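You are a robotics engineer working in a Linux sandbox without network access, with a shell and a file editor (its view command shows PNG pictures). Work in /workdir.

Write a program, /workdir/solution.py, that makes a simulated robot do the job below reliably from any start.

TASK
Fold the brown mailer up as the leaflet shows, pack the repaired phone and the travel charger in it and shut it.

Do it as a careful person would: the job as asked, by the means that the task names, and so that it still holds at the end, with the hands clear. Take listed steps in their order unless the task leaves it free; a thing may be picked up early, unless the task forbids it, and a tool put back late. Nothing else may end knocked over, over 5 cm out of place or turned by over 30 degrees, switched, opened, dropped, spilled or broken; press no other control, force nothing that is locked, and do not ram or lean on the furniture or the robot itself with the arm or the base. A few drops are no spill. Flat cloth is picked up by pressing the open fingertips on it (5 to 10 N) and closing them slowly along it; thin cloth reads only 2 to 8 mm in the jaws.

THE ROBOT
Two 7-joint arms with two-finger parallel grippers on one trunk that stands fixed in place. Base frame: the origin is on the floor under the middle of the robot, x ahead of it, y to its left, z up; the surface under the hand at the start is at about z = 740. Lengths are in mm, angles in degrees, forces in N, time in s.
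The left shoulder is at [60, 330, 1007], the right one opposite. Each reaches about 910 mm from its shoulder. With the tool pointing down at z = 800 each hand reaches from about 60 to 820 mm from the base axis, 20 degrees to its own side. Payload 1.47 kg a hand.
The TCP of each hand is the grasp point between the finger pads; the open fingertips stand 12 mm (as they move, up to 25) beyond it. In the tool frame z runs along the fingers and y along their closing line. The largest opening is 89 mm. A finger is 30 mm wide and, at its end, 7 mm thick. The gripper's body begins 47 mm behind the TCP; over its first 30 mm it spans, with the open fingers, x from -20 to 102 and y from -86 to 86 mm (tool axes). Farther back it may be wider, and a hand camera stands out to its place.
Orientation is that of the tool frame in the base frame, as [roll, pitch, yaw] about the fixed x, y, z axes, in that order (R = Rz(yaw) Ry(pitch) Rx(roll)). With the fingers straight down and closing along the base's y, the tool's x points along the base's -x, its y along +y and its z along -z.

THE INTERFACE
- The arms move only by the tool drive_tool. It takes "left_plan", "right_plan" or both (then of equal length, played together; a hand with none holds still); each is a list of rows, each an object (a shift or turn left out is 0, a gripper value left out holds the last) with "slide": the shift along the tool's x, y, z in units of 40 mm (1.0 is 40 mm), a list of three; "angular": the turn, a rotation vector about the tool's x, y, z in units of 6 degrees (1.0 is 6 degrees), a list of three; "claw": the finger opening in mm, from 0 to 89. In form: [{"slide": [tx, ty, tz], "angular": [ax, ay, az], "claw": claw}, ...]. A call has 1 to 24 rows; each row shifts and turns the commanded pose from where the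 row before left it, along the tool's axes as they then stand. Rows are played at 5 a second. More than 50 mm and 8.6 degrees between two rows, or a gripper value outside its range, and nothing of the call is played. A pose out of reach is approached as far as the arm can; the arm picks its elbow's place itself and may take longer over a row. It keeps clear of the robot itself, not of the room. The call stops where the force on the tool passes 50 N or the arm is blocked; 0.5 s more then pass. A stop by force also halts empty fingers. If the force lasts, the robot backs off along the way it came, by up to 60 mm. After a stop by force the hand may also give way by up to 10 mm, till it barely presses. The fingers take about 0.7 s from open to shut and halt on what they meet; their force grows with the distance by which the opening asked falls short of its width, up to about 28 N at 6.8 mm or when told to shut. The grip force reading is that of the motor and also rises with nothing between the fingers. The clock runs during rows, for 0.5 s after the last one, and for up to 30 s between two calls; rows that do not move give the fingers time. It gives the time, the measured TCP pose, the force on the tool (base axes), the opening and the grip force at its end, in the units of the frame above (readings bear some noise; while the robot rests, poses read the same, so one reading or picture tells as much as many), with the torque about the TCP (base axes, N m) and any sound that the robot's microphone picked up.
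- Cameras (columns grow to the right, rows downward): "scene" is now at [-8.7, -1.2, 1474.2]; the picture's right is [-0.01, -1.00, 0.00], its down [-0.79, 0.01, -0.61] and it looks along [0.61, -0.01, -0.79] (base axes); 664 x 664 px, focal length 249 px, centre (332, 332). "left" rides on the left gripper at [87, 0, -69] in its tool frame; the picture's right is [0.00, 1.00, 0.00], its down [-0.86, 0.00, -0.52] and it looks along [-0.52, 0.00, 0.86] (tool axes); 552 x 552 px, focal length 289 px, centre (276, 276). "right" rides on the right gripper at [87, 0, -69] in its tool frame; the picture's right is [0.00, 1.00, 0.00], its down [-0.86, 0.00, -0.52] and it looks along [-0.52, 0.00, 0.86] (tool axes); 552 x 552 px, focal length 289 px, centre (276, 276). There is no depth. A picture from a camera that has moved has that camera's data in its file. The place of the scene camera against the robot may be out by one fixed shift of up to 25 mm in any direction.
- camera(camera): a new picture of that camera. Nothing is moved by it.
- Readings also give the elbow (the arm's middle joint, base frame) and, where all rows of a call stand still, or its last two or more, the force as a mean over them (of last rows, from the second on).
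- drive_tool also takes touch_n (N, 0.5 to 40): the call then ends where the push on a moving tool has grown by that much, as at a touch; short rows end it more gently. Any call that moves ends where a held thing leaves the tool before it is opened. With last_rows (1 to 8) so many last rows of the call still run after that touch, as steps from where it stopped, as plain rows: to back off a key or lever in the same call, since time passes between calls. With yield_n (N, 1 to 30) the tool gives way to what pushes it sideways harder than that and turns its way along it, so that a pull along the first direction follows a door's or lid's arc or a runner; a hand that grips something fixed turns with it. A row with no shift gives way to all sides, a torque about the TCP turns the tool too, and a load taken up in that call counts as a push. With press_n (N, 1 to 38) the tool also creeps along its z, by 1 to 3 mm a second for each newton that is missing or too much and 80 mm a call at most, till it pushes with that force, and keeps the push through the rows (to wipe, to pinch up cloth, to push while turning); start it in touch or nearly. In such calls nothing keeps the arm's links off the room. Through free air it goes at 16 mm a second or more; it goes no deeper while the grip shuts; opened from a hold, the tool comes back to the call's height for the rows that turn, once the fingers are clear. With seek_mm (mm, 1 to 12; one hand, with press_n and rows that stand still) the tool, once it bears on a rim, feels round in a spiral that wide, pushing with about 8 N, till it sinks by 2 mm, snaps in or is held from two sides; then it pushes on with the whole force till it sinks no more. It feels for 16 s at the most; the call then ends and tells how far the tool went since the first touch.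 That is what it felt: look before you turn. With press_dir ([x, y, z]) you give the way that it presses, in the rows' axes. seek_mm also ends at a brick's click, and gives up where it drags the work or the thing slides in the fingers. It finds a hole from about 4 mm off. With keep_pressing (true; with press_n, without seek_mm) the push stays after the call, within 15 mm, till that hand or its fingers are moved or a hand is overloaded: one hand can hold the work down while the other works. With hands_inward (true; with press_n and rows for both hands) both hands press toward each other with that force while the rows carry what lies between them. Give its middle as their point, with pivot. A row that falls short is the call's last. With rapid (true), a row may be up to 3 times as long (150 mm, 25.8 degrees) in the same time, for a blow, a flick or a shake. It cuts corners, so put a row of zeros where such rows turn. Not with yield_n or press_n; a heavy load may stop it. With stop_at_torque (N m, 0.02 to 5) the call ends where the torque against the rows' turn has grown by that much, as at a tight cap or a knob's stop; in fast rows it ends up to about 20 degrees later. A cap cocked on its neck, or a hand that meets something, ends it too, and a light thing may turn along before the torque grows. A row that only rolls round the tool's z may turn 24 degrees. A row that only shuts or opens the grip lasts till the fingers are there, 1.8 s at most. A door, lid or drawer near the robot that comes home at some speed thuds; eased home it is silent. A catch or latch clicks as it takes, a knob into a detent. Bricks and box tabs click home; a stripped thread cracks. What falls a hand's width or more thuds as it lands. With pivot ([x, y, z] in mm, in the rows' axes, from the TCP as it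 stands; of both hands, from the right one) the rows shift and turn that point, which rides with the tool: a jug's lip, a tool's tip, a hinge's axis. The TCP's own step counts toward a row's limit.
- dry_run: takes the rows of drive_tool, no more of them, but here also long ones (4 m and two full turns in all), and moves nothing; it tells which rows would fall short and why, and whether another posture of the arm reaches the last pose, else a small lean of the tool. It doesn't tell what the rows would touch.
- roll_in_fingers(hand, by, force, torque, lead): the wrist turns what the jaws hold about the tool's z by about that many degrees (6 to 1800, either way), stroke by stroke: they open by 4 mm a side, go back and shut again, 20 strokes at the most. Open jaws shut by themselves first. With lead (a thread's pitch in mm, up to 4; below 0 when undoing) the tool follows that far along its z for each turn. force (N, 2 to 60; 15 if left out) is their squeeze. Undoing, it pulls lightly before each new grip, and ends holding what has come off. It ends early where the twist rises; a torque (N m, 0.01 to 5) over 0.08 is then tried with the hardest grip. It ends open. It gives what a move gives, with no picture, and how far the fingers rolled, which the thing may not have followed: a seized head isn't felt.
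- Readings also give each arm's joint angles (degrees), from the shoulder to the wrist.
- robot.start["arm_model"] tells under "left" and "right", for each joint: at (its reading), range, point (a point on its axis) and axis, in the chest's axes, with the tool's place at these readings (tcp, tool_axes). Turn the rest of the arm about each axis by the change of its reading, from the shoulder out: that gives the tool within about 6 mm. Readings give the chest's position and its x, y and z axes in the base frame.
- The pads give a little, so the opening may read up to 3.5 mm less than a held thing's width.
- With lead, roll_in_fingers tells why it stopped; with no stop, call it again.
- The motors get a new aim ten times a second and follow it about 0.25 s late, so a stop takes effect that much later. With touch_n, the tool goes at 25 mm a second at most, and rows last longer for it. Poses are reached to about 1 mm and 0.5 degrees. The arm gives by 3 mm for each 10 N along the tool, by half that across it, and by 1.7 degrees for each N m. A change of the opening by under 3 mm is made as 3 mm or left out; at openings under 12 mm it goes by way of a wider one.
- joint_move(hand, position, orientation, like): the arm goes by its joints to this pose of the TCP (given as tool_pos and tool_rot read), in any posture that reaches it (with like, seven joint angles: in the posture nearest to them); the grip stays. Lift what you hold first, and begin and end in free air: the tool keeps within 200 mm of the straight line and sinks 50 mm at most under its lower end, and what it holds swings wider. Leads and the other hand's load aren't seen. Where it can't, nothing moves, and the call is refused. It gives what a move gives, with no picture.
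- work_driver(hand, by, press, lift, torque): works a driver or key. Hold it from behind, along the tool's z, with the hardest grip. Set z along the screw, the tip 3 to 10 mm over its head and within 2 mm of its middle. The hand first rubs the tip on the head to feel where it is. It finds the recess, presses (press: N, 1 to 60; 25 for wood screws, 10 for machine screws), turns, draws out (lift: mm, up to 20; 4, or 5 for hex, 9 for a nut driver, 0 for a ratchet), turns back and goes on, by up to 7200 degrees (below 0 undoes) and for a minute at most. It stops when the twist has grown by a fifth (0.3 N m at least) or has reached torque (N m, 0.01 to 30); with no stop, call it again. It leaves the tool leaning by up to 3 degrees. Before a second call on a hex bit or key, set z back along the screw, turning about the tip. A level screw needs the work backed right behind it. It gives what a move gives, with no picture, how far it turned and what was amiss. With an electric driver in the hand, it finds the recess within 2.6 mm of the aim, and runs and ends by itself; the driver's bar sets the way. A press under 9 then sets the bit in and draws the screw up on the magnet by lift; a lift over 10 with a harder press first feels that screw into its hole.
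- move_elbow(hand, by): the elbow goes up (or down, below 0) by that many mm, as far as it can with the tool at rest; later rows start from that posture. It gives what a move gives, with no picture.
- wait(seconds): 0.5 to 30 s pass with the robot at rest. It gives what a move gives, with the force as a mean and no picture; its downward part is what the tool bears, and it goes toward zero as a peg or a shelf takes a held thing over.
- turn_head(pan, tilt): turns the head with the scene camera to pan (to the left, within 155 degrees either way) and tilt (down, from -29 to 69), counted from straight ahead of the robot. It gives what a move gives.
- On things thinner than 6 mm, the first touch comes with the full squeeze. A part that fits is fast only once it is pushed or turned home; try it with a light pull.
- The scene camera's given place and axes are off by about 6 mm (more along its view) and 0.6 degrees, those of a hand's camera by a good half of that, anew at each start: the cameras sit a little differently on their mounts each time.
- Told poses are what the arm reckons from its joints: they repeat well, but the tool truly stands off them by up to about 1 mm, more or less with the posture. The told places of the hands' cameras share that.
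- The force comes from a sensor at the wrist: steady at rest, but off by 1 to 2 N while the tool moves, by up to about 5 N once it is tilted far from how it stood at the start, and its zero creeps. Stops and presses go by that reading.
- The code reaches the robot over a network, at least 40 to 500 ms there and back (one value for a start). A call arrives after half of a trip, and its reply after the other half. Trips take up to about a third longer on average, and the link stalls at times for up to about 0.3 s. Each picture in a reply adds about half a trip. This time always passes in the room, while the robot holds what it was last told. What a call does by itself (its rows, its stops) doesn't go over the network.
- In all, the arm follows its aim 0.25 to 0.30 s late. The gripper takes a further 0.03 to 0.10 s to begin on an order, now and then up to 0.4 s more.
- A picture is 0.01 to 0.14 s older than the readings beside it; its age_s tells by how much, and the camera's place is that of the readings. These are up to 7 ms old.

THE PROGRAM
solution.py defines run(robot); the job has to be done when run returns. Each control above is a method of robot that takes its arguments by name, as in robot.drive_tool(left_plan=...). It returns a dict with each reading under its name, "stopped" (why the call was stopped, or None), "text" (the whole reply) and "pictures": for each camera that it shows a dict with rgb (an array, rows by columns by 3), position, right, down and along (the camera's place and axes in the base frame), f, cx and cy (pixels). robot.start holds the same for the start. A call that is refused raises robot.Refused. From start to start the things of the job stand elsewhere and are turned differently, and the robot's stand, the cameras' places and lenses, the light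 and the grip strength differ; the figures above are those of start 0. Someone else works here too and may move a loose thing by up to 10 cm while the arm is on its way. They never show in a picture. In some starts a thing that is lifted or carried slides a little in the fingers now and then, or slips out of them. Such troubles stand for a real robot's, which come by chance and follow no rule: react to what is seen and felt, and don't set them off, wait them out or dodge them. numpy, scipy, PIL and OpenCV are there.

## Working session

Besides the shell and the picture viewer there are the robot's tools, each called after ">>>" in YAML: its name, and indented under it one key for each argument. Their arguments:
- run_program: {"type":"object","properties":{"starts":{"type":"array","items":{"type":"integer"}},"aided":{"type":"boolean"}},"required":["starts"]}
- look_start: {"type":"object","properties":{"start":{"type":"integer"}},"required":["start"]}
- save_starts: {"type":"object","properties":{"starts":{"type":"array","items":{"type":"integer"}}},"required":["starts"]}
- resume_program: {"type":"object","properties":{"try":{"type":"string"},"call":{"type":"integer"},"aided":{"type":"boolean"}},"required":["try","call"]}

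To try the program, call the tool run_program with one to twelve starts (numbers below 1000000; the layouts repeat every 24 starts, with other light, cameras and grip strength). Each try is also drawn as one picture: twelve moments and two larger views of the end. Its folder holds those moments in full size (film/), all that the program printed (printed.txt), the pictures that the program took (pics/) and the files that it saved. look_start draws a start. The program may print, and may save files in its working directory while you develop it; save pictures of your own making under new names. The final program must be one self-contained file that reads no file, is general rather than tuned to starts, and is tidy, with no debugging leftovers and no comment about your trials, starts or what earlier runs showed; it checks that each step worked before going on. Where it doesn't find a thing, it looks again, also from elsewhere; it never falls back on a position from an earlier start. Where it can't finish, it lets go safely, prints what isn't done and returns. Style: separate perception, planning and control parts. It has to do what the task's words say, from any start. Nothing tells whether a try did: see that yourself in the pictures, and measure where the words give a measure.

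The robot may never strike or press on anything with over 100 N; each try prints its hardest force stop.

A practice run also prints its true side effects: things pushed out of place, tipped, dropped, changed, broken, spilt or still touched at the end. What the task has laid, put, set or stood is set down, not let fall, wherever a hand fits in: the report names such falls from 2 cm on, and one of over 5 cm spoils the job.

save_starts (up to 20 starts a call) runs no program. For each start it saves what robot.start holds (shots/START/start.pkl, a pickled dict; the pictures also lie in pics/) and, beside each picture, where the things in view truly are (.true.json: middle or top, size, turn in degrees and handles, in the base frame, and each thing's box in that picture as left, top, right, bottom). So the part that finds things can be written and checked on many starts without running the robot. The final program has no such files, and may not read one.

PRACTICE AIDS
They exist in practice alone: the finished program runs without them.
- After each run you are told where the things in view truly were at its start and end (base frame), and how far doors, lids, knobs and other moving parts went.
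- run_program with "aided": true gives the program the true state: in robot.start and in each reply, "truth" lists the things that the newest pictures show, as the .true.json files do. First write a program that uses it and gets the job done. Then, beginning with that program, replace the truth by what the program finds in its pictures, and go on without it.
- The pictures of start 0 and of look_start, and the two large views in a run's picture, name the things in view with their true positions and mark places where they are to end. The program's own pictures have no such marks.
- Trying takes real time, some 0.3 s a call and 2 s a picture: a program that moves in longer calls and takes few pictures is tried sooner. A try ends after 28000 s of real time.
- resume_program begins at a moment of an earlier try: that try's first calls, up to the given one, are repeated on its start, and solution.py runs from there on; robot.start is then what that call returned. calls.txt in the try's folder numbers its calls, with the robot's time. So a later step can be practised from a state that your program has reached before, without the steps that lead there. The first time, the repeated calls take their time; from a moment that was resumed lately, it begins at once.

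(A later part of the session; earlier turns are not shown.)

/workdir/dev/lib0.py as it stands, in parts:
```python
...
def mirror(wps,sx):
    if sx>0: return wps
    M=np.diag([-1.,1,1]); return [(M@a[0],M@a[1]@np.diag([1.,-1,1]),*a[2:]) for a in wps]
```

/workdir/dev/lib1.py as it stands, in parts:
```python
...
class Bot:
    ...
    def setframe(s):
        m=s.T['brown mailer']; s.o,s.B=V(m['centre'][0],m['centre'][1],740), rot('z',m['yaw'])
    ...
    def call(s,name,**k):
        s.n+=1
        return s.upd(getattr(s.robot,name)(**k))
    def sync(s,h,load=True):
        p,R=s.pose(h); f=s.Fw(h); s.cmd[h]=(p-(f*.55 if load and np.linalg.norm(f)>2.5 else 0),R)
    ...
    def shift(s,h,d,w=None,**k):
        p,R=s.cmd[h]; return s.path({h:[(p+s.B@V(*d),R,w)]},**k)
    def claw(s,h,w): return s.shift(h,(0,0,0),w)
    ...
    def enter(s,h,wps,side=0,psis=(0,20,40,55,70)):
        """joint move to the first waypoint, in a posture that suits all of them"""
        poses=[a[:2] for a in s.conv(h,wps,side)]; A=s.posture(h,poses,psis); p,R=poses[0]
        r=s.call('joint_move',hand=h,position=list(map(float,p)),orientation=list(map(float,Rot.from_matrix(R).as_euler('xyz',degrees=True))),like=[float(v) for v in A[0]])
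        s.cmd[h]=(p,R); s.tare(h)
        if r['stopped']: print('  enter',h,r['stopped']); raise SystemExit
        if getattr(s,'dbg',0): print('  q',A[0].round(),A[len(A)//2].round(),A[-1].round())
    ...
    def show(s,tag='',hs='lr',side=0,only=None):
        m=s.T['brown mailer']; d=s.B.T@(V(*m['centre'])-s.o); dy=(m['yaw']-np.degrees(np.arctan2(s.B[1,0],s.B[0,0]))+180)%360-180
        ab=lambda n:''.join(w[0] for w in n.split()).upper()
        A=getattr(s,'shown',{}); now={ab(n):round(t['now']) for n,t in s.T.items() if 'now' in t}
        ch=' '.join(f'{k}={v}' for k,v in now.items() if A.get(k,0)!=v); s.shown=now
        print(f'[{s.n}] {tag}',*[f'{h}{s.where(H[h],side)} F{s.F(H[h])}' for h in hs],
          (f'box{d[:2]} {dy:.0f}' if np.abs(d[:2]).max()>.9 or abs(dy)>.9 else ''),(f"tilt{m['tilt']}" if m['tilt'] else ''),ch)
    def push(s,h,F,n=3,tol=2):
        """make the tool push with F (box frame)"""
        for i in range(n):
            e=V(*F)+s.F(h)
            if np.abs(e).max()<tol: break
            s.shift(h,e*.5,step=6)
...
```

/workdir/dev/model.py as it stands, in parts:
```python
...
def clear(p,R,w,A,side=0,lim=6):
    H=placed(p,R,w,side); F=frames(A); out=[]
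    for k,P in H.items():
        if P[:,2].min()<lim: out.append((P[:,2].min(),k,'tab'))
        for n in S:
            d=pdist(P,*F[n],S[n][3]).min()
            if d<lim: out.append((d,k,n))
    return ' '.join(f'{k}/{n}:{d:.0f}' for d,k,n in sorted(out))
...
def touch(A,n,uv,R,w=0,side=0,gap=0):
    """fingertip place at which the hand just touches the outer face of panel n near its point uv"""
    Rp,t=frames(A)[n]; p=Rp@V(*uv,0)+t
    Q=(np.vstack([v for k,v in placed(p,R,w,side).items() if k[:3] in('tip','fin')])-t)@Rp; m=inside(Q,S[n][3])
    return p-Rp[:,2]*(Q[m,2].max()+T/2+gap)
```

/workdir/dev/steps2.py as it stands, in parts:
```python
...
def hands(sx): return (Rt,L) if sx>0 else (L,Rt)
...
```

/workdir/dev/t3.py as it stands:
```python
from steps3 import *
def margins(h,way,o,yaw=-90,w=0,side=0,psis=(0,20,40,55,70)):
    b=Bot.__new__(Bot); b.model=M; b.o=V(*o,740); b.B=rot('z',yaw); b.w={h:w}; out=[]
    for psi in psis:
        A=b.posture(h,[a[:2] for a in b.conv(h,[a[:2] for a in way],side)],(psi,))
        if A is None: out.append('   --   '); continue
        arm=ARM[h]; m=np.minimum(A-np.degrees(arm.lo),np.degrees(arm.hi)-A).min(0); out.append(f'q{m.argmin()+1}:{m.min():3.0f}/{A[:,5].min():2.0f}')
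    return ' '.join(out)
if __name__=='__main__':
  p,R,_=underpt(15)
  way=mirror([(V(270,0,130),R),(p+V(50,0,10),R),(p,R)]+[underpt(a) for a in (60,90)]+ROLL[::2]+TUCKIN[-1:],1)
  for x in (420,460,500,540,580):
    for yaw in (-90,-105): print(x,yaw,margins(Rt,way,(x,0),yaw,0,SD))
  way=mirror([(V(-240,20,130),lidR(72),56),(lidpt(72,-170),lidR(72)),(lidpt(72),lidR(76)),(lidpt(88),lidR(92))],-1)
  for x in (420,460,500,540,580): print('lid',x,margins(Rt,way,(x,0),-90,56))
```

```bash
cd /workdir/dev; cat > steps4.py <<'EOF'
from steps3 import *
BOX={'FW':88,'BW':88,'L':4,**{s+k:v for s in 'LR' for k,v in dict(FE=90,BE=90,OW=90,WT=80,IW=100).items()}}
def wingpt(w,gap=0,L=4):
    A={**BOX,'RLW':w,'L':L+I(w,(0,15,70,110,150),(0,6,2,-2,-6))}; R=aim(sph(I(w,(0,150),(15,-25)),80),V(0,0,1))
    return touch(A,'RLW',(87+41,178),R,gap=gap),R,A
def leave(b,h,w=30,d=80):
    b.push(h,(0,0,-2),2); b.claw(h,w); b.shift(h,b.B.T@-b.cmd[h][1][:,2]*d); b.sync(h,False); b.out(h)
def wing(b,sx,top=152):
    h=hands(sx)[0]; b.claw(h,0); b.cam('scene'); b.setframe(); P=lambda w,gap=0: wingpt(w,gap)[:2]; p,R=P(0,14)
    way=mirror([(V(240,20,130),R),(p+V(70,12,0),R),(p,R)]+[P(w) for w in range(0,top+1,8)],sx)
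    b.enter(h,way[:4]+way[-1:],psis=(20,40,55,70)); b.seq(h,way[1:3])
    for i,j in ((3,8),(8,15),(15,99)):
        b.seq(h,way[i:j],step=10); b.show('wing',h[0])
    b.call('wait',seconds=12); p,R=P(70)
    b.seq(h,mirror([P(w) for w in range(top-10,69,-10)]+[(p+V(80,0,10),R)],sx),step=15); b.show('rest','')
def hinge(bw=88): return V(0,56.5+60.9*np.cos(np.radians(bw)),1.35+60.9*np.sin(np.radians(bw)))
def tuckpt(phi,psi,r=20):
    K=hinge()+rot('x',phi)@V(0,0,109.8); T=rot('x',psi)
    return K+T@V(10,0,r),T@aim(sph(0,25),V(1,0,0))
def tuck(b,sx):
    h=hands(sx)[0]; b.claw(h,40); b.cam('scene'); b.setframe(); f0=b.ang('back wall')+b.ang('lid')-90
    p,R=tuckpt(f0,f0,24); d=-R[:,2]
    arc=[tuckpt(f0+(-78-f0)*t,f0+(55-f0)*t,24) for t in np.linspace(0,1,17)]
    way=mirror([(V(230,0,260),R),(p+d*60,R),(p,R)]+arc,sx)
    b.enter(h,way[:3]+way[5::3],psis=(0,20,40,55,70)); b.seq(h,way[1:3]); b.claw(h,14); b.claw(h,0); b.show(f'pinched {b.r[h+"_grip_width"]}',h[0])
    for i,j in ((3,8),(8,14),(14,99)):
        b.seq(h,way[i:j],step=10,astep=5); b.show('tuck',h[0])
    b.call('wait',seconds=12)
    b.seq(h,mirror([tuckpt(-78+31*t,55-23*t,24) for t in np.linspace(0,1,6)],sx),step=10,astep=5); b.show('eased',h[0])
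    b.claw(h,30); b.shift(h,b.B.T@-b.cmd[h][1][:,2]*70); b.show('rest',''); b.out(h)
EOF
python3 -c "
from steps4 import *
from t3 import margins
for w in (0,30,60,90,120,152):
    p,R,A=wingpt(w); print(w,p,clear(p,R,0,A,lim=10))
way=[(V(240,20,130),wingpt(0)[1])]+[wingpt(w)[:2] for w in (0,70,152)]
print(margins(Rt,way,(470,0)))
for t in (0,.5,.8,1):
    f,s=3-81*t,3+52*t; p,R=tuckpt(f,s,24); print(t,p,clear(p,R,2.7,{**BOX,'RLW':90,'LLW':90,'L':f+2,'TF':s-f},lim=14))
way=[(V(230,0,260),tuckpt(3,3)[1])]+[tuckpt(3-81*t,3+52*t) for t in (0,.25,.5,.75,1)]
for x in (430,470,510): print(margins(Rt,way,(x,0)))
"
```

```text
0 [128.   64.3 123. ] tip-/RLW:0 fin-/RLW:2 tip+/RLW:6 fin+/RLW:9
30 [125.8  36.6 120.6] tip-/RLW:0 fin-/RLW:4 tip+/RLW:5
60 [113.   21.4 119.9] tip-/RLW:0 tip+/RLW:3 fin-/RLW:8
90 [ 91.9  15.5 121.3] tip-/RLW:-0 tip+/RLW:1
120 [ 71.   21.6 123.5] tip+/RLW:0 tip-/RLW:1 fin+/RLW:9
152 [ 53.8  38.  124.4] tip+/RLW:0 tip-/RLW:4 fin+/RLW:5
q7: 13/69 q7:  5/52    --       --       --   
0 [ 10.   51.6 195.8] fin-/TF:-0 tip-/TF:-0 tip+/TF:0 fin+/TF:0 lnk-/TF:8 lnk+/TF:8
0.5 [ 10.  113.8 170.3] fin+/TF:-0 fin-/TF:-0 tip+/TF:-0 tip-/TF:-0 lnk-/TF:8 lnk+/TF:8
0.8 [ 10.  138.5 131.2] fin-/TF:-0 tip-/TF:-0 fin+/TF:-0 tip+/TF:-0 lnk-/TF:8 lnk+/TF:8 tip+/L:13
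1 [ 10.  146.4  98.8] fin-/TF:-0 tip+/TF:-0 fin+/TF:-0 tip-/TF:-0 tip+/L:6 lnk-/TF:8 lnk+/TF:8 fin+/L:9 tip-/L:12
q4: 43/-47    --       --       --       --   
   --       --       --       --       --   
q5:  0/ 0    --       --       --       --   
```

```bash
cd /workdir; cat solution.py; wc -l dev/*.py; cat dev/lib0.py dev/lib1.py
```

```text
import sys; sys.path.insert(0,'/workdir/dev')
from steps3 import *
def run(robot):
    b=Bot(robot,True); b.w[L]=0; b.w[Rt]=0; h=Rt; sd=SD; sx=1
    b.show('start',h[0],sd)
    for l in (4,8,0): rock(b,sx,l)
    if b.r[h+'_grip_width']>11:
        for l in (-5,6,0): rock(b,sx,l)
    b.push(h,(0,0,-3)); latch2(b,sx)
   12 dev/fing.py
   14 dev/geo.py
   49 dev/kin.py
  137 dev/lib0.py
  165 dev/lib1.py
   96 dev/model.py
   10 dev/mont.py
   11 dev/o1.py
   22 dev/ortho.py
   32 dev/plan.py
   91 dev/steps.py
   99 dev/steps2.py
  119 dev/steps3.py
   30 dev/steps4.py
    7 dev/summ.py
    7 dev/t1.py
   22 dev/t2.py
   15 dev/t3.py
  938 total
import numpy as np, time, json
from scipy.spatial.transform import Rotation as Rot
from kin import Arm
np.set_printoptions(precision=1,suppress=True,linewidth=200)
def rot(ax,deg):
    ax={'x':[1,0,0],'y':[0,1,0],'z':[0,0,1]}[ax] if isinstance(ax,str) else ax
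    ax=np.array(ax,float); return Rot.from_rotvec(ax/np.linalg.norm(ax)*np.radians(deg)).as_matrix()
D=np.diag([-1.,1,-1])
V=lambda *a: np.array(a,float)
def tipz(w):
    y=w/2+26.0-35.0
    return 59.1+np.sqrt(55.0**2-y*y)+61-149.8
def toolR(cam_az,tilt_az=0,tilt=0):
    """tool down, camera toward azimuth cam_az (deg); then the hand body leans toward azimuth tilt_az by tilt"""
    R=rot('z',cam_az+180)@D
    a=np.radians(tilt_az)
    return rot([-np.sin(a),np.cos(a),0],tilt)@R
H={'l':'left','r':'right'}
class Bot:
    def __init__(s,robot):
        s.robot=robot; s.r=robot.start; s.T={}; s.upd(robot.start); s.n=0
        s.cmd={h:s.pose(h) for h in H.values()}; s.w={h:s.r[h+'_grip_width'] for h in H.values()}
        import pickle; s.model=pickle.load(open('/workdir/shots/0/start.pkl','rb'))
        s.setframe()
    def setframe(s):
        m=s.T['brown mailer']; s.o,s.B=V(m['centre'][0],m['centre'][1],740), rot('z',m['yaw'])
    def upd(s,r):
        if 'left_tool_pos' in r: s.r=r
        for t in r.get('truth',[]) or []: s.T[t['name'].replace('brown mailer ','')]=t
        s.last=r
        return r
    def pose(s,h): return np.array(s.r[h+'_tool_pos']), Rot.from_euler('xyz',s.r[h+'_tool_rot'],degrees=True).as_matrix()
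    def F(s,h): return np.array(s.r[h+'_contact_force'])
    def call(s,name,**k):
        s.n+=1
        return s.upd(getattr(s.robot,name)(**k))
    def sync(s,h):
        p,R=s.pose(h); f=R.T@s.F(h); s.cmd[h]=(p-R@(f*V(.6,.6,.55)),R)
    def rows(s,p0,R0,p,R,n,claw=None):
        rv=Rot.from_matrix(R0.T@R).as_rotvec(); rows=[];Rc=R0
        for i in range(n):
            rows.append({'slide':[float(v) for v in Rc.T@(p-p0)/n/40],'angular':[float(v) for v in np.degrees(rv)/n/6]})
            if claw is not None: rows[-1]['claw']=float(claw)
            Rc=Rc@Rot.from_rotvec(rv/n).as_matrix()
        return rows
    def tcp(s,p,R,off=(0,0,0)):
        R=s.B@R; return s.o+s.B@np.array(p,float)-R@np.array(off,float),R
    def path(s,paths,step=40,astep=8,**k):
        """paths: hand -> list of (p,R,claw) world TCP poses"""
        hs=list(paths); plans={h:[] for h in hs}; cur={h:s.cmd[h] for h in hs}
        for i in range(len(paths[hs[0]])):
            n=1
            for h in hs:
                p,R,c=paths[h][i]; p0,R0=cur[h]
                a=np.degrees(np.linalg.norm(Rot.from_matrix(R0.T@R).as_rotvec()))
                n=int(max(n,np.ceil(np.linalg.norm(p-p0)/step),np.ceil(a/astep)))
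            for h in hs:
                p,R,c=paths[h][i]; plans[h]+=s.rows(*cur[h],p,R,n,c); cur[h]=(p,R)
                if c is not None: s.w[h]=c
        for i in range(0,len(plans[hs[0]]),24):
            r=s.call('drive_tool',**{h+'_plan':plans[h][i:i+24] for h in hs},**k)
            short=[l for l in r['text'].split('\n') if 'out of reach' in l]
            if short: print('  SHORT',short[0][:220])
            if r['stopped'] or short:
                if r['stopped'] and 'as was asked' not in r['stopped']: print('  STOP',hs,r['stopped'][:150])
                for h in hs: s.sync(h)
                return False
        s.cmd.update(cur)
        if 'press_n' in k:
            for h in hs: s.sync(h)
        return True
    def tipoff(s,w,side=0,dy=0,dz=0,dx=0): return V(dx,side*(w/2+dy),tipz(w)+dz)
    def go(s,h,p,R,w=None,side=0,**k):
        """fingertip point (side 0: between fingers; +-1 pad edge of that finger) to p in box frame"""
        return s.seq(h,[(p,R,w)],side,**k)
    def seq(s,h,wps,side=0,**k):
        return s.path({h:s.conv(h,wps,side)},**k)
    def conv(s,h,wps,side=0):
        out=[]; w=s.w[h]
        for a in wps:
            c=a[2] if len(a)>2 else None
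            if c is not None: w=c
            out.append((*s.tcp(a[0],a[1],s.tipoff(w,side)),c))
        return out
    def where(s,h,side=0,cmd=False):
        p,R=s.cmd[h] if cmd else s.pose(h); return s.B.T@(p+R@s.tipoff(s.r[h+'_grip_width'],side)-s.o)
    def press(s,h,n,rows=5):
        s.call('drive_tool',**{h+'_plan':[{}]*rows},press_n=n,keep_pressing=True); s.sync(h)
    def natural(s,h,p,R):
        arm=Arm(s.model,h); sg=-1 if h=='left' else 1
        sh=arm.pt[0]; w=p-R[:,2]*200; az=np.arctan2(*(w-sh)[1::-1]); best=None
        for q7 in (-2,0,2):
          for q5 in (0,-1,1):
            q,ok=arm.ik(p,R,np.array([sg*az,0.3,0,1.8,q5,1.0,q7]))
            if ok:
                c=abs(q[2])+0.3*abs(q[6])+0.3*abs(q[4])
                if best is None or c<best[0]: best=(c,q)
        return None if best is None else np.degrees(best[1])
    def jgo(s,h,p,R,side=0):
        p,R=s.tcp(p,R,s.tipoff(s.w[h],side)); q=s.natural(h,p,R)
        r=s.call('joint_move',hand=h,position=list(map(float,p)),orientation=list(map(float,Rot.from_matrix(R).as_euler('xyz',degrees=True))),like=[float(v) for v in q])
        s.cmd[h]=(p,R)
        if r['stopped']: print('  jgo',h,r['stopped']); s.sync(h)
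    def cam(s,c): return s.call('camera',camera=c)['pictures'][c]
    def ang(s,n): return s.T[n]['now'] if n in s.T else None
    def show(s,tag='',hs='lr',side=0):
        m=s.T['brown mailer']; d=s.B.T@(V(*m['centre'])-s.o)
        ab=lambda n:''.join(w[0] for w in n.split()).upper()
        snd=[l for l in s.last['text'].split('\n') if 'sound' in l or 'hear' in l or 'click' in l]
        print(f'[{s.n}] {tag}',*[f'{h}{s.where(H[h],side)} e{s.where(H[h],side)-s.where(H[h],side,True)} F{s.B.T@s.F(H[h])}' for h in hs],
          f'box{d[:2]}',m['yaw'],m['tilt'] or '',' '.join(f'{ab(n)}={t["now"]:.0f}' for n,t in s.T.items() if 'now' in t and abs(t['now'])>0.5),*snd)
    def hold(s,h,p,R,w,n,above=30):
        p=V(*p)
        s.go(h,p+V(0,0,above),R,w); s.go(h,p+V(0,0,7),R)
        s.go(h,p+V(0,0,-6),R,touch_n=2,step=4)
        s.call('drive_tool',**{h+'_plan':[{}]*5},press_n=n,keep_pressing=True,press_dir=[float(v) for v in (s.B@R).T@V(0,0,-1)]); s.sync(h)
    def lift(s,h,dz=40):
        s.sync(h); p,R=s.cmd[h]
        for i in range(3):
            if s.path({h:[(p+V(0,0,dz),R,None)]}): break
    def drag(s,h,o2,yaw2,at=(0,20,0),az=180,n=12):
        R=toolR(az); p=V(*at)
        s.jgo(h,p+V(0,0,120),R); s.go(h,p+V(0,0,10),R,80); s.go(h,p+V(0,0,-6),R,touch_n=2,step=4)
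        p[2]=s.where(h)[2]-n*.55; s.go(h,p,R)
        s.o,s.B=V(*o2,740),rot('z',yaw2); s.go(h,p,R,step=15,astep=4); s.lift(h,60); s.show('dragged',''); s.cam('scene'); s.setframe()
    def resume(s):
        s.cam('scene'); s.setframe()
        for h in H.values(): s.sync(h)
def aim(body,cam):
    """tool frame whose body lies along `body` from the fingertips, with the camera toward `cam`"""
    z=-np.array(body,float); z/=np.linalg.norm(z); x=np.array(cam,float); x=x-z*(x@z); x/=np.linalg.norm(x)
    return np.stack([x,np.cross(z,x),z],1)
def sph(az,lean):
    a,l=np.radians([az,lean]); return V(np.sin(l)*np.cos(a),np.sin(l)*np.sin(a),np.cos(l))
def mirror(wps,sx):
    if sx>0: return wps
    M=np.diag([-1.,1,1]); return [(M@a[0],M@a[1]@np.diag([1.,-1,1]),*a[2:]) for a in wps]
import numpy as np, time, json
from scipy.spatial.transform import Rotation as Rot
from kin import Arm
from lib0 import rot,D,V,tipz,toolR,aim,sph,mirror
np.set_printoptions(precision=1,suppress=True,linewidth=200)
H={'l':'left','r':'right'}
def ang_between(A,B): return np.degrees(np.linalg.norm(Rot.from_matrix(A.T@B).as_rotvec()))
class Bot:
    def __init__(s,robot,resume=False):
        s.robot=robot; s.r=robot.start; s.T={}; s.upd(robot.start); s.n=0
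        if 'left_tool_pos' not in s.r or resume: s.call('wait',seconds=.5); s.cam('scene')
        s.w={h:s.r[h+'_grip_width'] for h in H.values()}
        s.zero={h:np.zeros(3) for h in H.values()}; s.cmd={}
        for h in H.values(): s.sync(h)
        import pickle; s.model=pickle.load(open('/workdir/shots/0/start.pkl','rb'))
        s.setframe()
    def setframe(s):
        m=s.T['brown mailer']; s.o,s.B=V(m['centre'][0],m['centre'][1],740), rot('z',m['yaw'])
    def upd(s,r):
        if 'left_tool_pos' in r: s.r=r
        for t in r.get('truth',[]) or []: s.T[t['name'].replace('brown mailer ','')]=t
        s.last=r
        for l in r['text'].split('\n'):
            if any(k in l for k in('sound','click','thud','microphone')): print('   SOUND',l[:150])
        return r
    def pose(s,h): return np.array(s.r[h+'_tool_pos']), Rot.from_euler('xyz',s.r[h+'_tool_rot'],degrees=True).as_matrix()
    def Fw(s,h): return np.array(s.r[h+'_contact_force'])-s.zero[h]
    def F(s,h): return s.B.T@s.Fw(h)
    def tare(s,h): s.zero[h]=np.array(s.r[h+'_contact_force'])
    def call(s,name,**k):
        s.n+=1
        return s.upd(getattr(s.robot,name)(**k))
    def sync(s,h,load=True):
        p,R=s.pose(h); f=s.Fw(h); s.cmd[h]=(p-(f*.55 if load and np.linalg.norm(f)>2.5 else 0),R)
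    def rows(s,p0,R0,p,R,n,w0=None,w=None):
        rv=Rot.from_matrix(R0.T@R).as_rotvec(); rows=[];Rc=R0
        for i in range(n):
            rows.append({'slide':[float(v) for v in Rc.T@(p-p0)/n/40],'angular':[float(v) for v in np.degrees(rv)/n/6]})
            if w is not None and w!=w0: rows[-1]['claw']=float(w)
            Rc=Rc@Rot.from_rotvec(rv/n).as_matrix()
        return rows
    def tcp(s,p,R,off=(0,0,0)):
        R=s.B@R; return s.o+s.B@np.array(p,float)-R@np.array(off,float),R
    def path(s,paths,step=40,astep=8,**k):
        """paths: hand -> list of (p,R,claw) world TCP poses"""
        hs=list(paths); pts={h:[] for h in hs}; cur={h:s.cmd[h] for h in hs}
        for i in range(len(paths[hs[0]])):
            n=1
            for h in hs:
                p,R,c=paths[h][i]; p0,R0=cur[h]
                n=int(max(n,np.ceil(np.linalg.norm(p-p0)/step),np.ceil(ang_between(R0,R)/astep)))
            for h in hs:
                p,R,c=paths[h][i]; p0,R0=cur[h]; rv=Rot.from_matrix(R0.T@R).as_rotvec()
                pts[h]+=[(p0+(p-p0)*t,R0@Rot.from_rotvec(rv*t).as_matrix(),c) for t in np.arange(1,n+1)/n]; cur[h]=(p,R)
        i=0; N=len(pts[hs[0]]); retries=0
        while i<N:
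            plans={}; m=min(24,N-i)
            for h in hs:
                c=s.cmd[h]; rows=[]
                for p,R,w in pts[h][i:i+m]:
                    d=p-c[0]; L=np.linalg.norm(d); p=c[0]+d*min(1,49/max(L,1e-9))
                    rv=Rot.from_matrix(c[1].T@R).as_rotvec(); rv*=min(1,np.radians(8.5)/max(np.linalg.norm(rv),1e-9)); R=c[1]@Rot.from_rotvec(rv).as_matrix()
                    rows+=s.rows(*c,p,R,1,s.w[h],w); c=(p,R)
                    if w is not None: s.w[h]=w
                plans[h]=rows; s.cmd[h]=c
            r=s.call('drive_tool',**{h+'_plan':plans[h] for h in hs},**k)
            short=[l for l in r['text'].split('\n') if 'out of reach' in l]
            if short: print('  SHORT',short[0][:220],[s.r[h+'_joint angles'] for h in hs]); raise SystemExit
            st=r['stopped']
            if st and 'left the tool' in st and retries<20:
                print('  (left tool)',st[:40]); retries+=1
                for h in hs: s.sync(h,False)
                i+=max(0,int(st.split('row ')[1].split()[0])-1); continue
            if st or short:
                if st and 'as was asked' not in st: print('  STOP',hs,st[:150])
                for h in hs: s.sync(h,not(st and 'now the measured' in st))
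                return False
            i+=m
        if 'press_n' in k:
            for h in hs: s.sync(h)
        return True
    def tipoff(s,w,side=0): return V(0,side*w/2,tipz(w))
    def go(s,h,p,R,w=None,side=0,**k): return s.seq(h,[(p,R,w)],side,**k)
    def seq(s,h,wps,side=0,**k): return s.path({h:s.conv(h,wps,side)},**k)
    def conv(s,h,wps,side=0):
        out=[]; w=s.w[h]
        for a in wps:
            c=a[2] if len(a)>2 else None
            if c is not None: w=c
            out.append((*s.tcp(a[0],a[1],s.tipoff(w,side)),c))
        return out
    def shift(s,h,d,w=None,**k):
        p,R=s.cmd[h]; return s.path({h:[(p+s.B@V(*d),R,w)]},**k)
    def claw(s,h,w): return s.shift(h,(0,0,0),w)
    def where(s,h,side=0,cmd=False):
        p,R=s.cmd[h] if cmd else s.pose(h); return s.B.T@(p+R@s.tipoff(s.r[h+'_grip_width'],side)-s.o)
    def natural(s,h,p,R):
        arm=Arm(s.model,h); sg=-1 if h=='left' else 1
        sh=arm.pt[0]; w=p-R[:,2]*200; az=np.arctan2(*(w-sh)[1::-1]); best=None
        for q7 in (-2,0,2):
          for q5 in (0,-1,1):
            q,ok=arm.ik(p,R,np.array([sg*az,0.3,0,1.8,q5,1.0,q7]))
            if ok:
                c=abs(q[2])+0.3*abs(q[6])+0.3*abs(q[4])
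                if best is None or c<best[0]: best=(c,q)
        return None if best is None else np.degrees(best[1])
    def jgo(s,h,p,R,side=0):
        p,R=s.tcp(p,R,s.tipoff(s.w[h],side)); q=s.natural(h,p,R)
        r=s.call('joint_move',hand=h,position=list(map(float,p)),orientation=list(map(float,Rot.from_matrix(R).as_euler('xyz',degrees=True))),like=[float(v) for v in q])
        s.cmd[h]=(p,R)
        if r['stopped']: print('  jgo',h,r['stopped']); s.sync(h)
        s.tare(h)
    def posture(s,h,poses,psis=(0,20,40,55,70)):
        arm=Arm(s.model,h); out=1 if h=='left' else -1; best=None
        p,R=poses[0]; az=np.arctan2(*(p-R[:,2]*200-arm.pt[0])[1::-1])
        for psi in np.radians(psis):
            q=np.array([-out*az-1.3*np.sign(psi),.1+abs(psi),1.3*np.sign(psi),2.3,-psi,1.0,0]); Q=[]
            x,R0,P,A=arm.fk(q); q[6]=np.arctan2(R[:,0]@R0[:,1],R[:,0]@R0[:,0])*np.sign(A[6]@R0[:,2])
            for pose in poses:
                q,ok=arm.iks(*pose,q,psi); Q.append(q)
                if not ok: break
            if not ok: continue
            Q=np.array(Q); mid=(Q.max(0)+Q.min(0))/2; Q-=np.round((mid-(arm.lo+arm.hi)/2)/2/np.pi)*2*np.pi
            mar=np.minimum(Q-arm.lo,arm.hi-Q).min()
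            c=4*max(0,.55-mar)+.4*abs(psi-.35)+2*max(0,.45-Q[:,5].min())
            if getattr(s,'dbg',0)>1: print('   psi',round(np.degrees(psi)),round(c,2),np.degrees(Q.min(0)).round(),np.degrees(Q.max(0)).round())
            if mar>0 and (best is None or c<best[0]): best=(c,Q)
        return None if best is None else np.degrees(best[1])
    def enter(s,h,wps,side=0,psis=(0,20,40,55,70)):
        """joint move to the first waypoint, in a posture that suits all of them"""
        poses=[a[:2] for a in s.conv(h,wps,side)]; A=s.posture(h,poses,psis); p,R=poses[0]
        r=s.call('joint_move',hand=h,position=list(map(float,p)),orientation=list(map(float,Rot.from_matrix(R).as_euler('xyz',degrees=True))),like=[float(v) for v in A[0]])
        s.cmd[h]=(p,R); s.tare(h)
        if r['stopped']: print('  enter',h,r['stopped']); raise SystemExit
        if getattr(s,'dbg',0): print('  q',A[0].round(),A[len(A)//2].round(),A[-1].round())
    def out(s,h,x=230,z=130):
        p=s.where(h,cmd=True); R=s.B.T@s.cmd[h][1]; sx=1 if h=='right' else -1
        s.seq(h,[(V(p[0],p[1],max(p[2],z)),R),(V(sx*max(x,sx*p[0]),np.clip(p[1],-60,0),max(p[2],z)),R)])
    def cam(s,c): return s.call('camera',camera=c)['pictures'][c]
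    def ang(s,n): return s.T[n]['now'] if n in s.T else None
    def show(s,tag='',hs='lr',side=0,only=None):
        m=s.T['brown mailer']; d=s.B.T@(V(*m['centre'])-s.o); dy=(m['yaw']-np.degrees(np.arctan2(s.B[1,0],s.B[0,0]))+180)%360-180
        ab=lambda n:''.join(w[0] for w in n.split()).upper()
        A=getattr(s,'shown',{}); now={ab(n):round(t['now']) for n,t in s.T.items() if 'now' in t}
        ch=' '.join(f'{k}={v}' for k,v in now.items() if A.get(k,0)!=v); s.shown=now
        print(f'[{s.n}] {tag}',*[f'{h}{s.where(H[h],side)} F{s.F(H[h])}' for h in hs],
          (f'box{d[:2]} {dy:.0f}' if np.abs(d[:2]).max()>.9 or abs(dy)>.9 else ''),(f"tilt{m['tilt']}" if m['tilt'] else ''),ch)
    def push(s,h,F,n=3,tol=2):
        """make the tool push with F (box frame)"""
        for i in range(n):
            e=V(*F)+s.F(h)
            if np.abs(e).max()<tol: break
            s.shift(h,e*.5,step=6)
    def hold(s,h,p,R,w,F,above=30,keep=True):
        p=V(*p)
        s.seq(h,[(p+V(0,0,above),R,w),(p+V(0,0,12),R)]); s.sync(h,False); s.tare(h)
        s.go(h,p+V(0,0,-6),R,touch_n=2,step=4); s.push(h,F,4)
        if keep:
            s.call('drive_tool',**{h+'_plan':[{}]*2},press_n=-F[2],keep_pressing=True,press_dir=[float(v) for v in (s.B@R).T@V(0,0,-1)]); s.sync(h)
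    def lift(s,h,dz=40):
        s.push(h,(0,0,-3),1); s.shift(h,(0,0,dz)); s.sync(h,False)
    def drag(s,h,o2,yaw2,at=(0,20,0),az=180,n=20):
        R=toolR(az); p=V(*at)
        s.jgo(h,p+V(0,0,120),R); s.hold(h,p,R,89,(0,0,-n),keep=False); p=s.where(h,cmd=True)
        s.o,s.B=V(*o2,740),rot('z',yaw2); s.go(h,p,R,step=15,astep=4); s.show('dragged',h[0]);s.lift(h,60); s.show('up',''); s.cam('scene'); s.setframe()
```

```bash
cd /workdir; cat dev/kin.py dev/model.py dev/plan.py dev/t3.py
```

```text
import numpy as np, pickle
from scipy.spatial.transform import Rotation as Rot
def rodr(a,t):
    K=np.array([[0,-a[2],a[1]],[a[2],0,-a[0]],[-a[1],a[0],0]]); return np.eye(3)+np.sin(t)*K+(1-np.cos(t))*K@K
class Arm:
    def __init__(s,start,h):
        m=start['arm_model'][h]; c=np.array(start['chest position'])
        s.at=np.radians(m['at']); s.lo,s.hi=np.radians(m['range']).T
        s.pt=np.array(m['point'])+c; s.ax=np.array(m['axis']); s.ax/=np.linalg.norm(s.ax,axis=1)[:,None]
        s.tcp=np.array(m['tcp'])+c; s.R=np.array(m['tool_axes']).T
    def fk(s,q):
        R=np.eye(3); t=np.zeros(3); P=[];A=[]
        for i in range(7):
            P.append(R@s.pt[i]+t); A.append(R@s.ax[i])
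            Ri=rodr(s.ax[i],q[i]-s.at[i]); t=t+R@(s.pt[i]-Ri@s.pt[i]); R=R@Ri
        return R@s.tcp+t,R@s.R,np.array(P),np.array(A)
    def ik(s,p,Rg,q,it=100,margin=3,fix=False):
        q=q.copy(); m=np.radians(margin)
        for _ in range(it):
            x,R,P,A=s.fk(q)
            e=np.r_[(p-x)/200,Rot.from_matrix(Rg@R.T).as_rotvec()]
            if np.linalg.norm(e)<1e-3: return q,True
            J=np.r_[np.cross(A,x-P).T/200,A.T]
            if fix: J[:,2]=0
            dq=J.T@np.linalg.solve(J@J.T+0.003*np.eye(6),e)
            dq*=min(1,0.3/np.abs(dq).max())
            q=np.clip(q+dq,s.lo+m,s.hi-m)
        return q,False
if __name__=='__main__':
    from lib0 import V,rot,D
    d=pickle.load(open('/workdir/shots/0/start.pkl','rb'))
    for h in('left','right'):
        a=Arm(d,h); print(h,a.fk(np.zeros(7)))
    a=Arm(d,'left')
    for tilt in (-30,-15,0,15,30,45,60,80):
        for r in np.arange(900,400,-10):
            q,ok=a.ik(V(60+r,330,770),rot('y',-tilt)@D,np.radians([0,30,0,90,0,60,-170.]))
            if ok: print(tilt,r,np.degrees(q)); break
def iks(s,p,Rg,q,psi,it=40):
    """IK with the elbow swung outward by psi (rad) about the shoulder-wrist line; joints are not limited"""
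    out=np.sign(s.pt[0][1])
    for _ in range(it):
        x,R,P,A=s.fk(q); a=P[5]-P[0]; a/=np.linalg.norm(a); n=np.cross(a,[0,0,1.]); n=rodr(a,-out*psi)@n/np.linalg.norm(n)
        e=np.r_[(p-x)/200,Rot.from_matrix(Rg@R.T).as_rotvec(),-(P[3]-P[0])@n/300]
        if np.linalg.norm(e)<5e-3: return q,True
        g=np.r_[np.cross(A[:3],P[3]-P[:3])@n/300,np.zeros(4)]
        J=np.r_[np.cross(A,x-P).T/200,A.T,[g]]; dq=J.T@np.linalg.solve(J@J.T+.002*np.eye(7),e); q=q+dq*min(1,.5/np.abs(dq).max())
    return q,False
Arm.iks=iks
import numpy as np, cv2, pickle
from lib0 import rot,V,tipz,toolR,Rot,aim,sph,mirror
from kin import Arm
T=2.7
def rect(x0,x1,y0,y1): return [(x0,y0),(x1,y0),(x1,y1),(x0,y1)]
def spec():
    S={'B':(None,None,None,rect(-98.3,98.3,-56.5,56.5)),
       'FW':('B',(0,-56.5),(-1,0),rect(-95,95,-117,-56.5)),
       'BW':('B',(0,56.5),(1,0),rect(-95,95,56.5,117.4)),
       'L':('BW',(0,117.4),(1,0),rect(-87,87,117.4,227.2)),
       'TF':('L',(0,227.2),(1,0),[(-80,227.2),(80,227.2),(80,262),(74,276),(60,281.5),(-60,281.5),(-74,276),(-80,262)])}
    for n,s in (('L',-1),('R',1)):
        m=lambda P,sy=1:[(s*x,sy*y) for x,y in P]; ax=(0,-s)
        ear=[(95,59.5),(147,59.5),(147,101),(124,113.4),(95,114.4)]
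        S[n+'FE']=('FW',(s*95,0),ax,m(ear,-1)); S[n+'BE']=('BW',(s*95,0),ax,m(ear))
        S[n+'OW']=('B',(s*98.3,0),ax,m(rect(98.3,159.3,-58,58)))
        S[n+'WT']=(n+'OW',(s*159.3,0),ax,m(rect(159.3,166.1,-56,56)))
        S[n+'IW']=(n+'WT',(s*166.1,0),ax,m([(166.1,-55.5),(226.3,-52.5),(226.3,52.5),(166.1,55.5)]))
        S[n+'LW']=('L',(s*87,0),ax,m([(87,120.5),(105,127),(125,145),(137,168),(137,203),(87,220)]))
    return S
S=spec()
def frames(A):
    F={}
    for n,(par,p,ax,poly) in S.items():
        if par is None: F[n]=(np.eye(3),V(0,0,T/2)); continue
        R0,t0=F[par]; R=rot([*ax,0],A.get(n,0)); p=V(*p,0)
        F[n]=(R0@R,t0+R0@(p-R@p))
    return F
def polys(A): return {n:np.c_[np.array(S[n][3]),np.zeros(len(S[n][3]))]@R.T+t for n,(R,t) in frames(A).items()}
def on(A,n,x,y,z=0):
    R,t=frames(A)[n]; return R@V(x,y,z)+t
def seg(a,b,d=2.5):
    a,b=V(*a),V(*b); return a+(b-a)*np.linspace(0,1,int(np.linalg.norm(b-a)/d)+2)[:,None]
def extr(outl,xs):
    P=np.vstack([seg(a,b) for a,b in zip(outl,outl[1:])]); return np.vstack([np.c_[np.full(len(P),x),P] for x in xs])
def hand(w):
    t=tipz(w); h=w/2; E=(np.interp(w,(0,49,89),(52,73,86)),np.interp(w,(0,49,89),(-38,-56,-73))); out={}
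    for s,nm in ((1,'+'),(-1,'-')):
        m=lambda P:[(s*y,z) for y,z in P]
        out['tip'+nm]=extr(m([(h,t-11),(h,t),(h+6.5,t),(h+7,t-11)]),np.linspace(-15,15,9))
        out['fin'+nm]=extr(m([(h,t-11),(h,t-43),(h+13,t-43),(h+13,t-11)]),np.linspace(-15,15,7))
        out['lnk'+nm]=np.vstack([extr(m([(h+13,t-43),(h+18,t-48),E,(45,-95)]),(-8,0,8)),extr(m([(h+8,t-45),(h+18,t-48),(25,-50)]),(-19,0,19))])
    ring=lambda x,y,z:np.vstack([seg(a,b,5) for a,b in zip([(-x,-y,z),(x,-y,z),(x,y,z),(-x,y,z)],[(x,-y,z),(x,y,z),(-x,y,z),(-x,-y,z)])])
    out['body']=np.vstack([ring(x,45,-48) for x in (0,10,20)]+[ring(np.interp(z,(-160,-110,-77,-48),(38,36,21,20)),50 if z>-130 else 43,z) for z in range(-52,-260,-6)])
    out['cam']=np.vstack([ring(15,16,z)+V(87,0,0) for z in range(-90,-54,5)]+[seg((30,0,-85),(80,0,-85))])
    out['pod']=np.vstack([ring(13,20,z)+V(-42,0,0) for z in range(-130,-79,5)])
    return out
def pdist(P,R,t,poly):
    Q=(P-t)@R; a=np.array(poly,float); b=np.roll(a,-1,0); d=b-a
    q=Q[:,None,:2]-a; u=np.clip((q*d).sum(-1)/(d*d).sum(-1),0,1); e=np.linalg.norm(q-u[...,None]*d,axis=-1).min(1)
    cr=d[:,0]*q[...,1]-d[:,1]*q[...,0]; ins=(cr>=0).all(1)|(cr<=0).all(1)
    return np.hypot(np.where(ins,0,e),Q[:,2])-T/2
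def placed(p,R,w,side=0):
    o=V(*p)-R@V(0,side*w/2,tipz(w)); return {k:v@R.T+o for k,v in hand(w).items()}
def clear(p,R,w,A,side=0,lim=6):
    H=placed(p,R,w,side); F=frames(A); out=[]
    for k,P in H.items():
        if P[:,2].min()<lim: out.append((P[:,2].min(),k,'tab'))
        for n in S:
            d=pdist(P,*F[n],S[n][3]).min()
            if d<lim: out.append((d,k,n))
    return ' '.join(f'{k}/{n}:{d:.0f}' for d,k,n in sorted(out))
M=pickle.load(open('/workdir/shots/0/start.pkl','rb')); ARM={h:Arm(M,h) for h in('left','right')}
def reach(h,p,R,w=0,side=0,o=(420,0),yaw=-90,q0=None):
    B=rot('z',yaw); Rw=B@R; pw=V(*o,740)+B@V(*p)-Rw@V(0,side*w/2,tipz(w)); arm=ARM[h]; sg=-1 if h=='left' else 1
    az=np.arctan2(*(pw-Rw[:,2]*200-arm.pt[0])[1::-1]); best=None
    for q7 in (-2,0,2):
        for q5 in (0,-1,1):
            q,ok=arm.ik(pw,Rw,np.array([sg*az,0.3,0,1.8,q5,1.0,q7]),it=60)
            if ok:
                c=abs(q[2])+0.3*abs(q[6])+0.3*abs(q[4])
                if best is None or c<best[0]: best=(c,q)
    return None if best is None else np.degrees(best[1]).round().astype(int)
def render(A,hands,az=-60,el=30,s=1.2,sz=420,c=(40,20,70)):
    a,e=np.radians([az,el]); f=-V(np.cos(a)*np.cos(e),np.sin(a)*np.cos(e),np.sin(e)); r=np.cross(f,V(0,0,1)); r/=np.linalg.norm(r); u=np.cross(r,f)
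    pts=[];col=[]
    for n,(R,t) in frames(A).items():
        poly=np.array(S[n][3],np.float32); lo,hi=poly.min(0),poly.max(0); X,Y=np.meshgrid(np.arange(lo[0],hi[0],.6/s),np.arange(lo[1],hi[1],.6/s)); P=np.c_[X.ravel(),Y.ravel()]
        d=np.roll(poly,-1,0)-poly; q=P[:,None]-poly; cr=(d[:,0]*q[...,1]-d[:,1]*q[...,0])/np.linalg.norm(d,axis=1); m=(cr>=0).all(1)|(cr<=0).all(1)
        ed=np.abs(cr[m]).min(1)<1/s; sh=.55+.45*abs(R[:,2]@V(.3,-.5,.8))
        pts.append(np.c_[P[m],np.zeros(m.sum())]@R.T+t); col.append(np.where(ed[:,None],V(30,40,60),(V(110,160,210) if R[:,2]@f<0 else V(70,120,190))*sh))
    for H in hands:
        for k,P in H.items():
            for dd in (0,.8):
              for de in (0,.8):
                pts.append(P+r*dd/s+u*de/s); col.append(np.tile(V(0,0,255) if 'tip' in k else V(0,0,0) if k[:3] in('fin','lnk') else V(200,90,0),(len(P),1)))
    P=np.vstack(pts)-V(*c); C=np.vstack(col); o=np.argsort(-(P@f)); x=(P@r*s+sz/2).astype(int)[o]; y=(sz/2-P@u*s).astype(int)[o]; ok=(x>=0)&(x<sz)&(y>=0)&(y<sz)
    im=np.full((sz,sz,3),245,np.uint8); im[y[ok],x[ok]]=C[o][ok]; return im
def inside(Q,poly):
    a=np.array(poly,float); d=np.roll(a,-1,0)-a; q=Q[:,None,:2]-a; cr=d[:,0]*q[...,1]-d[:,1]*q[...,0]
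    return (cr>=0).all(1)|(cr<=0).all(1)
def touch(A,n,uv,R,w=0,side=0,gap=0):
    """fingertip place at which the hand just touches the outer face of panel n near its point uv"""
    Rp,t=frames(A)[n]; p=Rp@V(*uv,0)+t
    Q=(np.vstack([v for k,v in placed(p,R,w,side).items() if k[:3] in('tip','fin')])-t)@Rp; m=inside(Q,S[n][3])
    return p-Rp[:,2]*(Q[m,2].max()+T/2+gap)
from model import *
I=np.interp
def backpt(a):
    t=np.radians(a); r=190
    return V(62,56.5+r*np.cos(t),1.35+r*np.sin(t)), aim(sph(8,I(a,(5,140),(60,45))),V(0,I(a,(5,50),(-.3,0)),1))
W={'FW':84,'BW':84}
def earpt(sy,e,gap=0):
    n='RBE' if sy>0 else 'RFE'; A={**W,n:e}
    R=aim(sph(I(e,(30,140),(0,-15)) if sy>0 else 0,I(e,(60,140),(48,35)) if sy>0 else 30),V(.15,-1,0))
    return touch(A,n,(133,sy*82),R,gap=gap),R,A
E4={**W,'RBE':84,'RFE':84,'LBE':84,'LFE':84}
def sidept(a):
    """a: 0..90 outer wall, 90..270 rolled further"""
    ow=min(a,90); f=a-ow; A={**E4,'ROW':ow,'RWT':min(f,90),'RIW':max(f-90,0)}
    R=aim(sph(0,I(a,(30,90,180,235),(48,35,15,0))),V(.0,-1,0))
    return A,R
def frontpt(a,gap=0):
    A={'FW':a,'BW':84}; R=rot('x',I(a,(35,70,110),(12,10,0)))@rot('y',5)@toolR(8)
    return touch(A,'FW',(66,-105),R,gap=gap),R,A

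def post(h,wps,o,w=0,side=0):
    from lib1 import Bot
    b=Bot.__new__(Bot); b.model=M; b.o=V(*o,740); b.B=rot('z',-90); b.w={h:w}; b.dbg=2
    A=b.posture(h,[a[:2] for a in b.conv(h,[a[:2] for a in wps],side)])
    return None if A is None else f'min{A.min(0).round().astype(int)} max{A.max(0).round().astype(int)}'
def sideR(lean): return aim(sph(0,lean),V(0,-1,0))
SD=1 if sideR(0)[0,1]<0 else -1
def raisept(a,gap=0):
    A={**E4,'ROW':a,'RWT':10}; R=sideR(I(a,(25,90),(38,28)))
    return touch(A,'RIW',(166.1+I(a,(25,90),(44,36)),0),R,0,SD,gap),R,0
ROLL=[((88,98),26,0),((76,91),24,20),((66,80),22,42),((62,71),20,48),((61,63),18,48),((60,52),10,47),((60,40),3,46),((61,30),0,44)]
ROLL=[(V(x,0,z),sideR(l),w) for (x,z),l,w in ROLL]
from steps3 import *
def margins(h,way,o,yaw=-90,w=0,side=0,psis=(0,20,40,55,70)):
    b=Bot.__new__(Bot); b.model=M; b.o=V(*o,740); b.B=rot('z',yaw); b.w={h:w}; out=[]
    for psi in psis:
        A=b.posture(h,[a[:2] for a in b.conv(h,[a[:2] for a in way],side)],(psi,))
        if A is None: out.append('   --   '); continue
        arm=ARM[h]; m=np.minimum(A-np.degrees(arm.lo),np.degrees(arm.hi)-A).min(0); out.append(f'q{m.argmin()+1}:{m.min():3.0f}/{A[:,5].min():2.0f}')
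    return ' '.join(out)
if __name__=='__main__':
  p,R,_=underpt(15)
  way=mirror([(V(270,0,130),R),(p+V(50,0,10),R),(p,R)]+[underpt(a) for a in (60,90)]+ROLL[::2]+TUCKIN[-1:],1)
  for x in (420,460,500,540,580):
    for yaw in (-90,-105): print(x,yaw,margins(Rt,way,(x,0),yaw,0,SD))
  way=mirror([(V(-240,20,130),lidR(72),56),(lidpt(72,-170),lidR(72)),(lidpt(72),lidR(76)),(lidpt(88),lidR(92))],-1)
  for x in (420,460,500,540,580): print('lid',x,margins(Rt,way,(x,0),-90,56))
```

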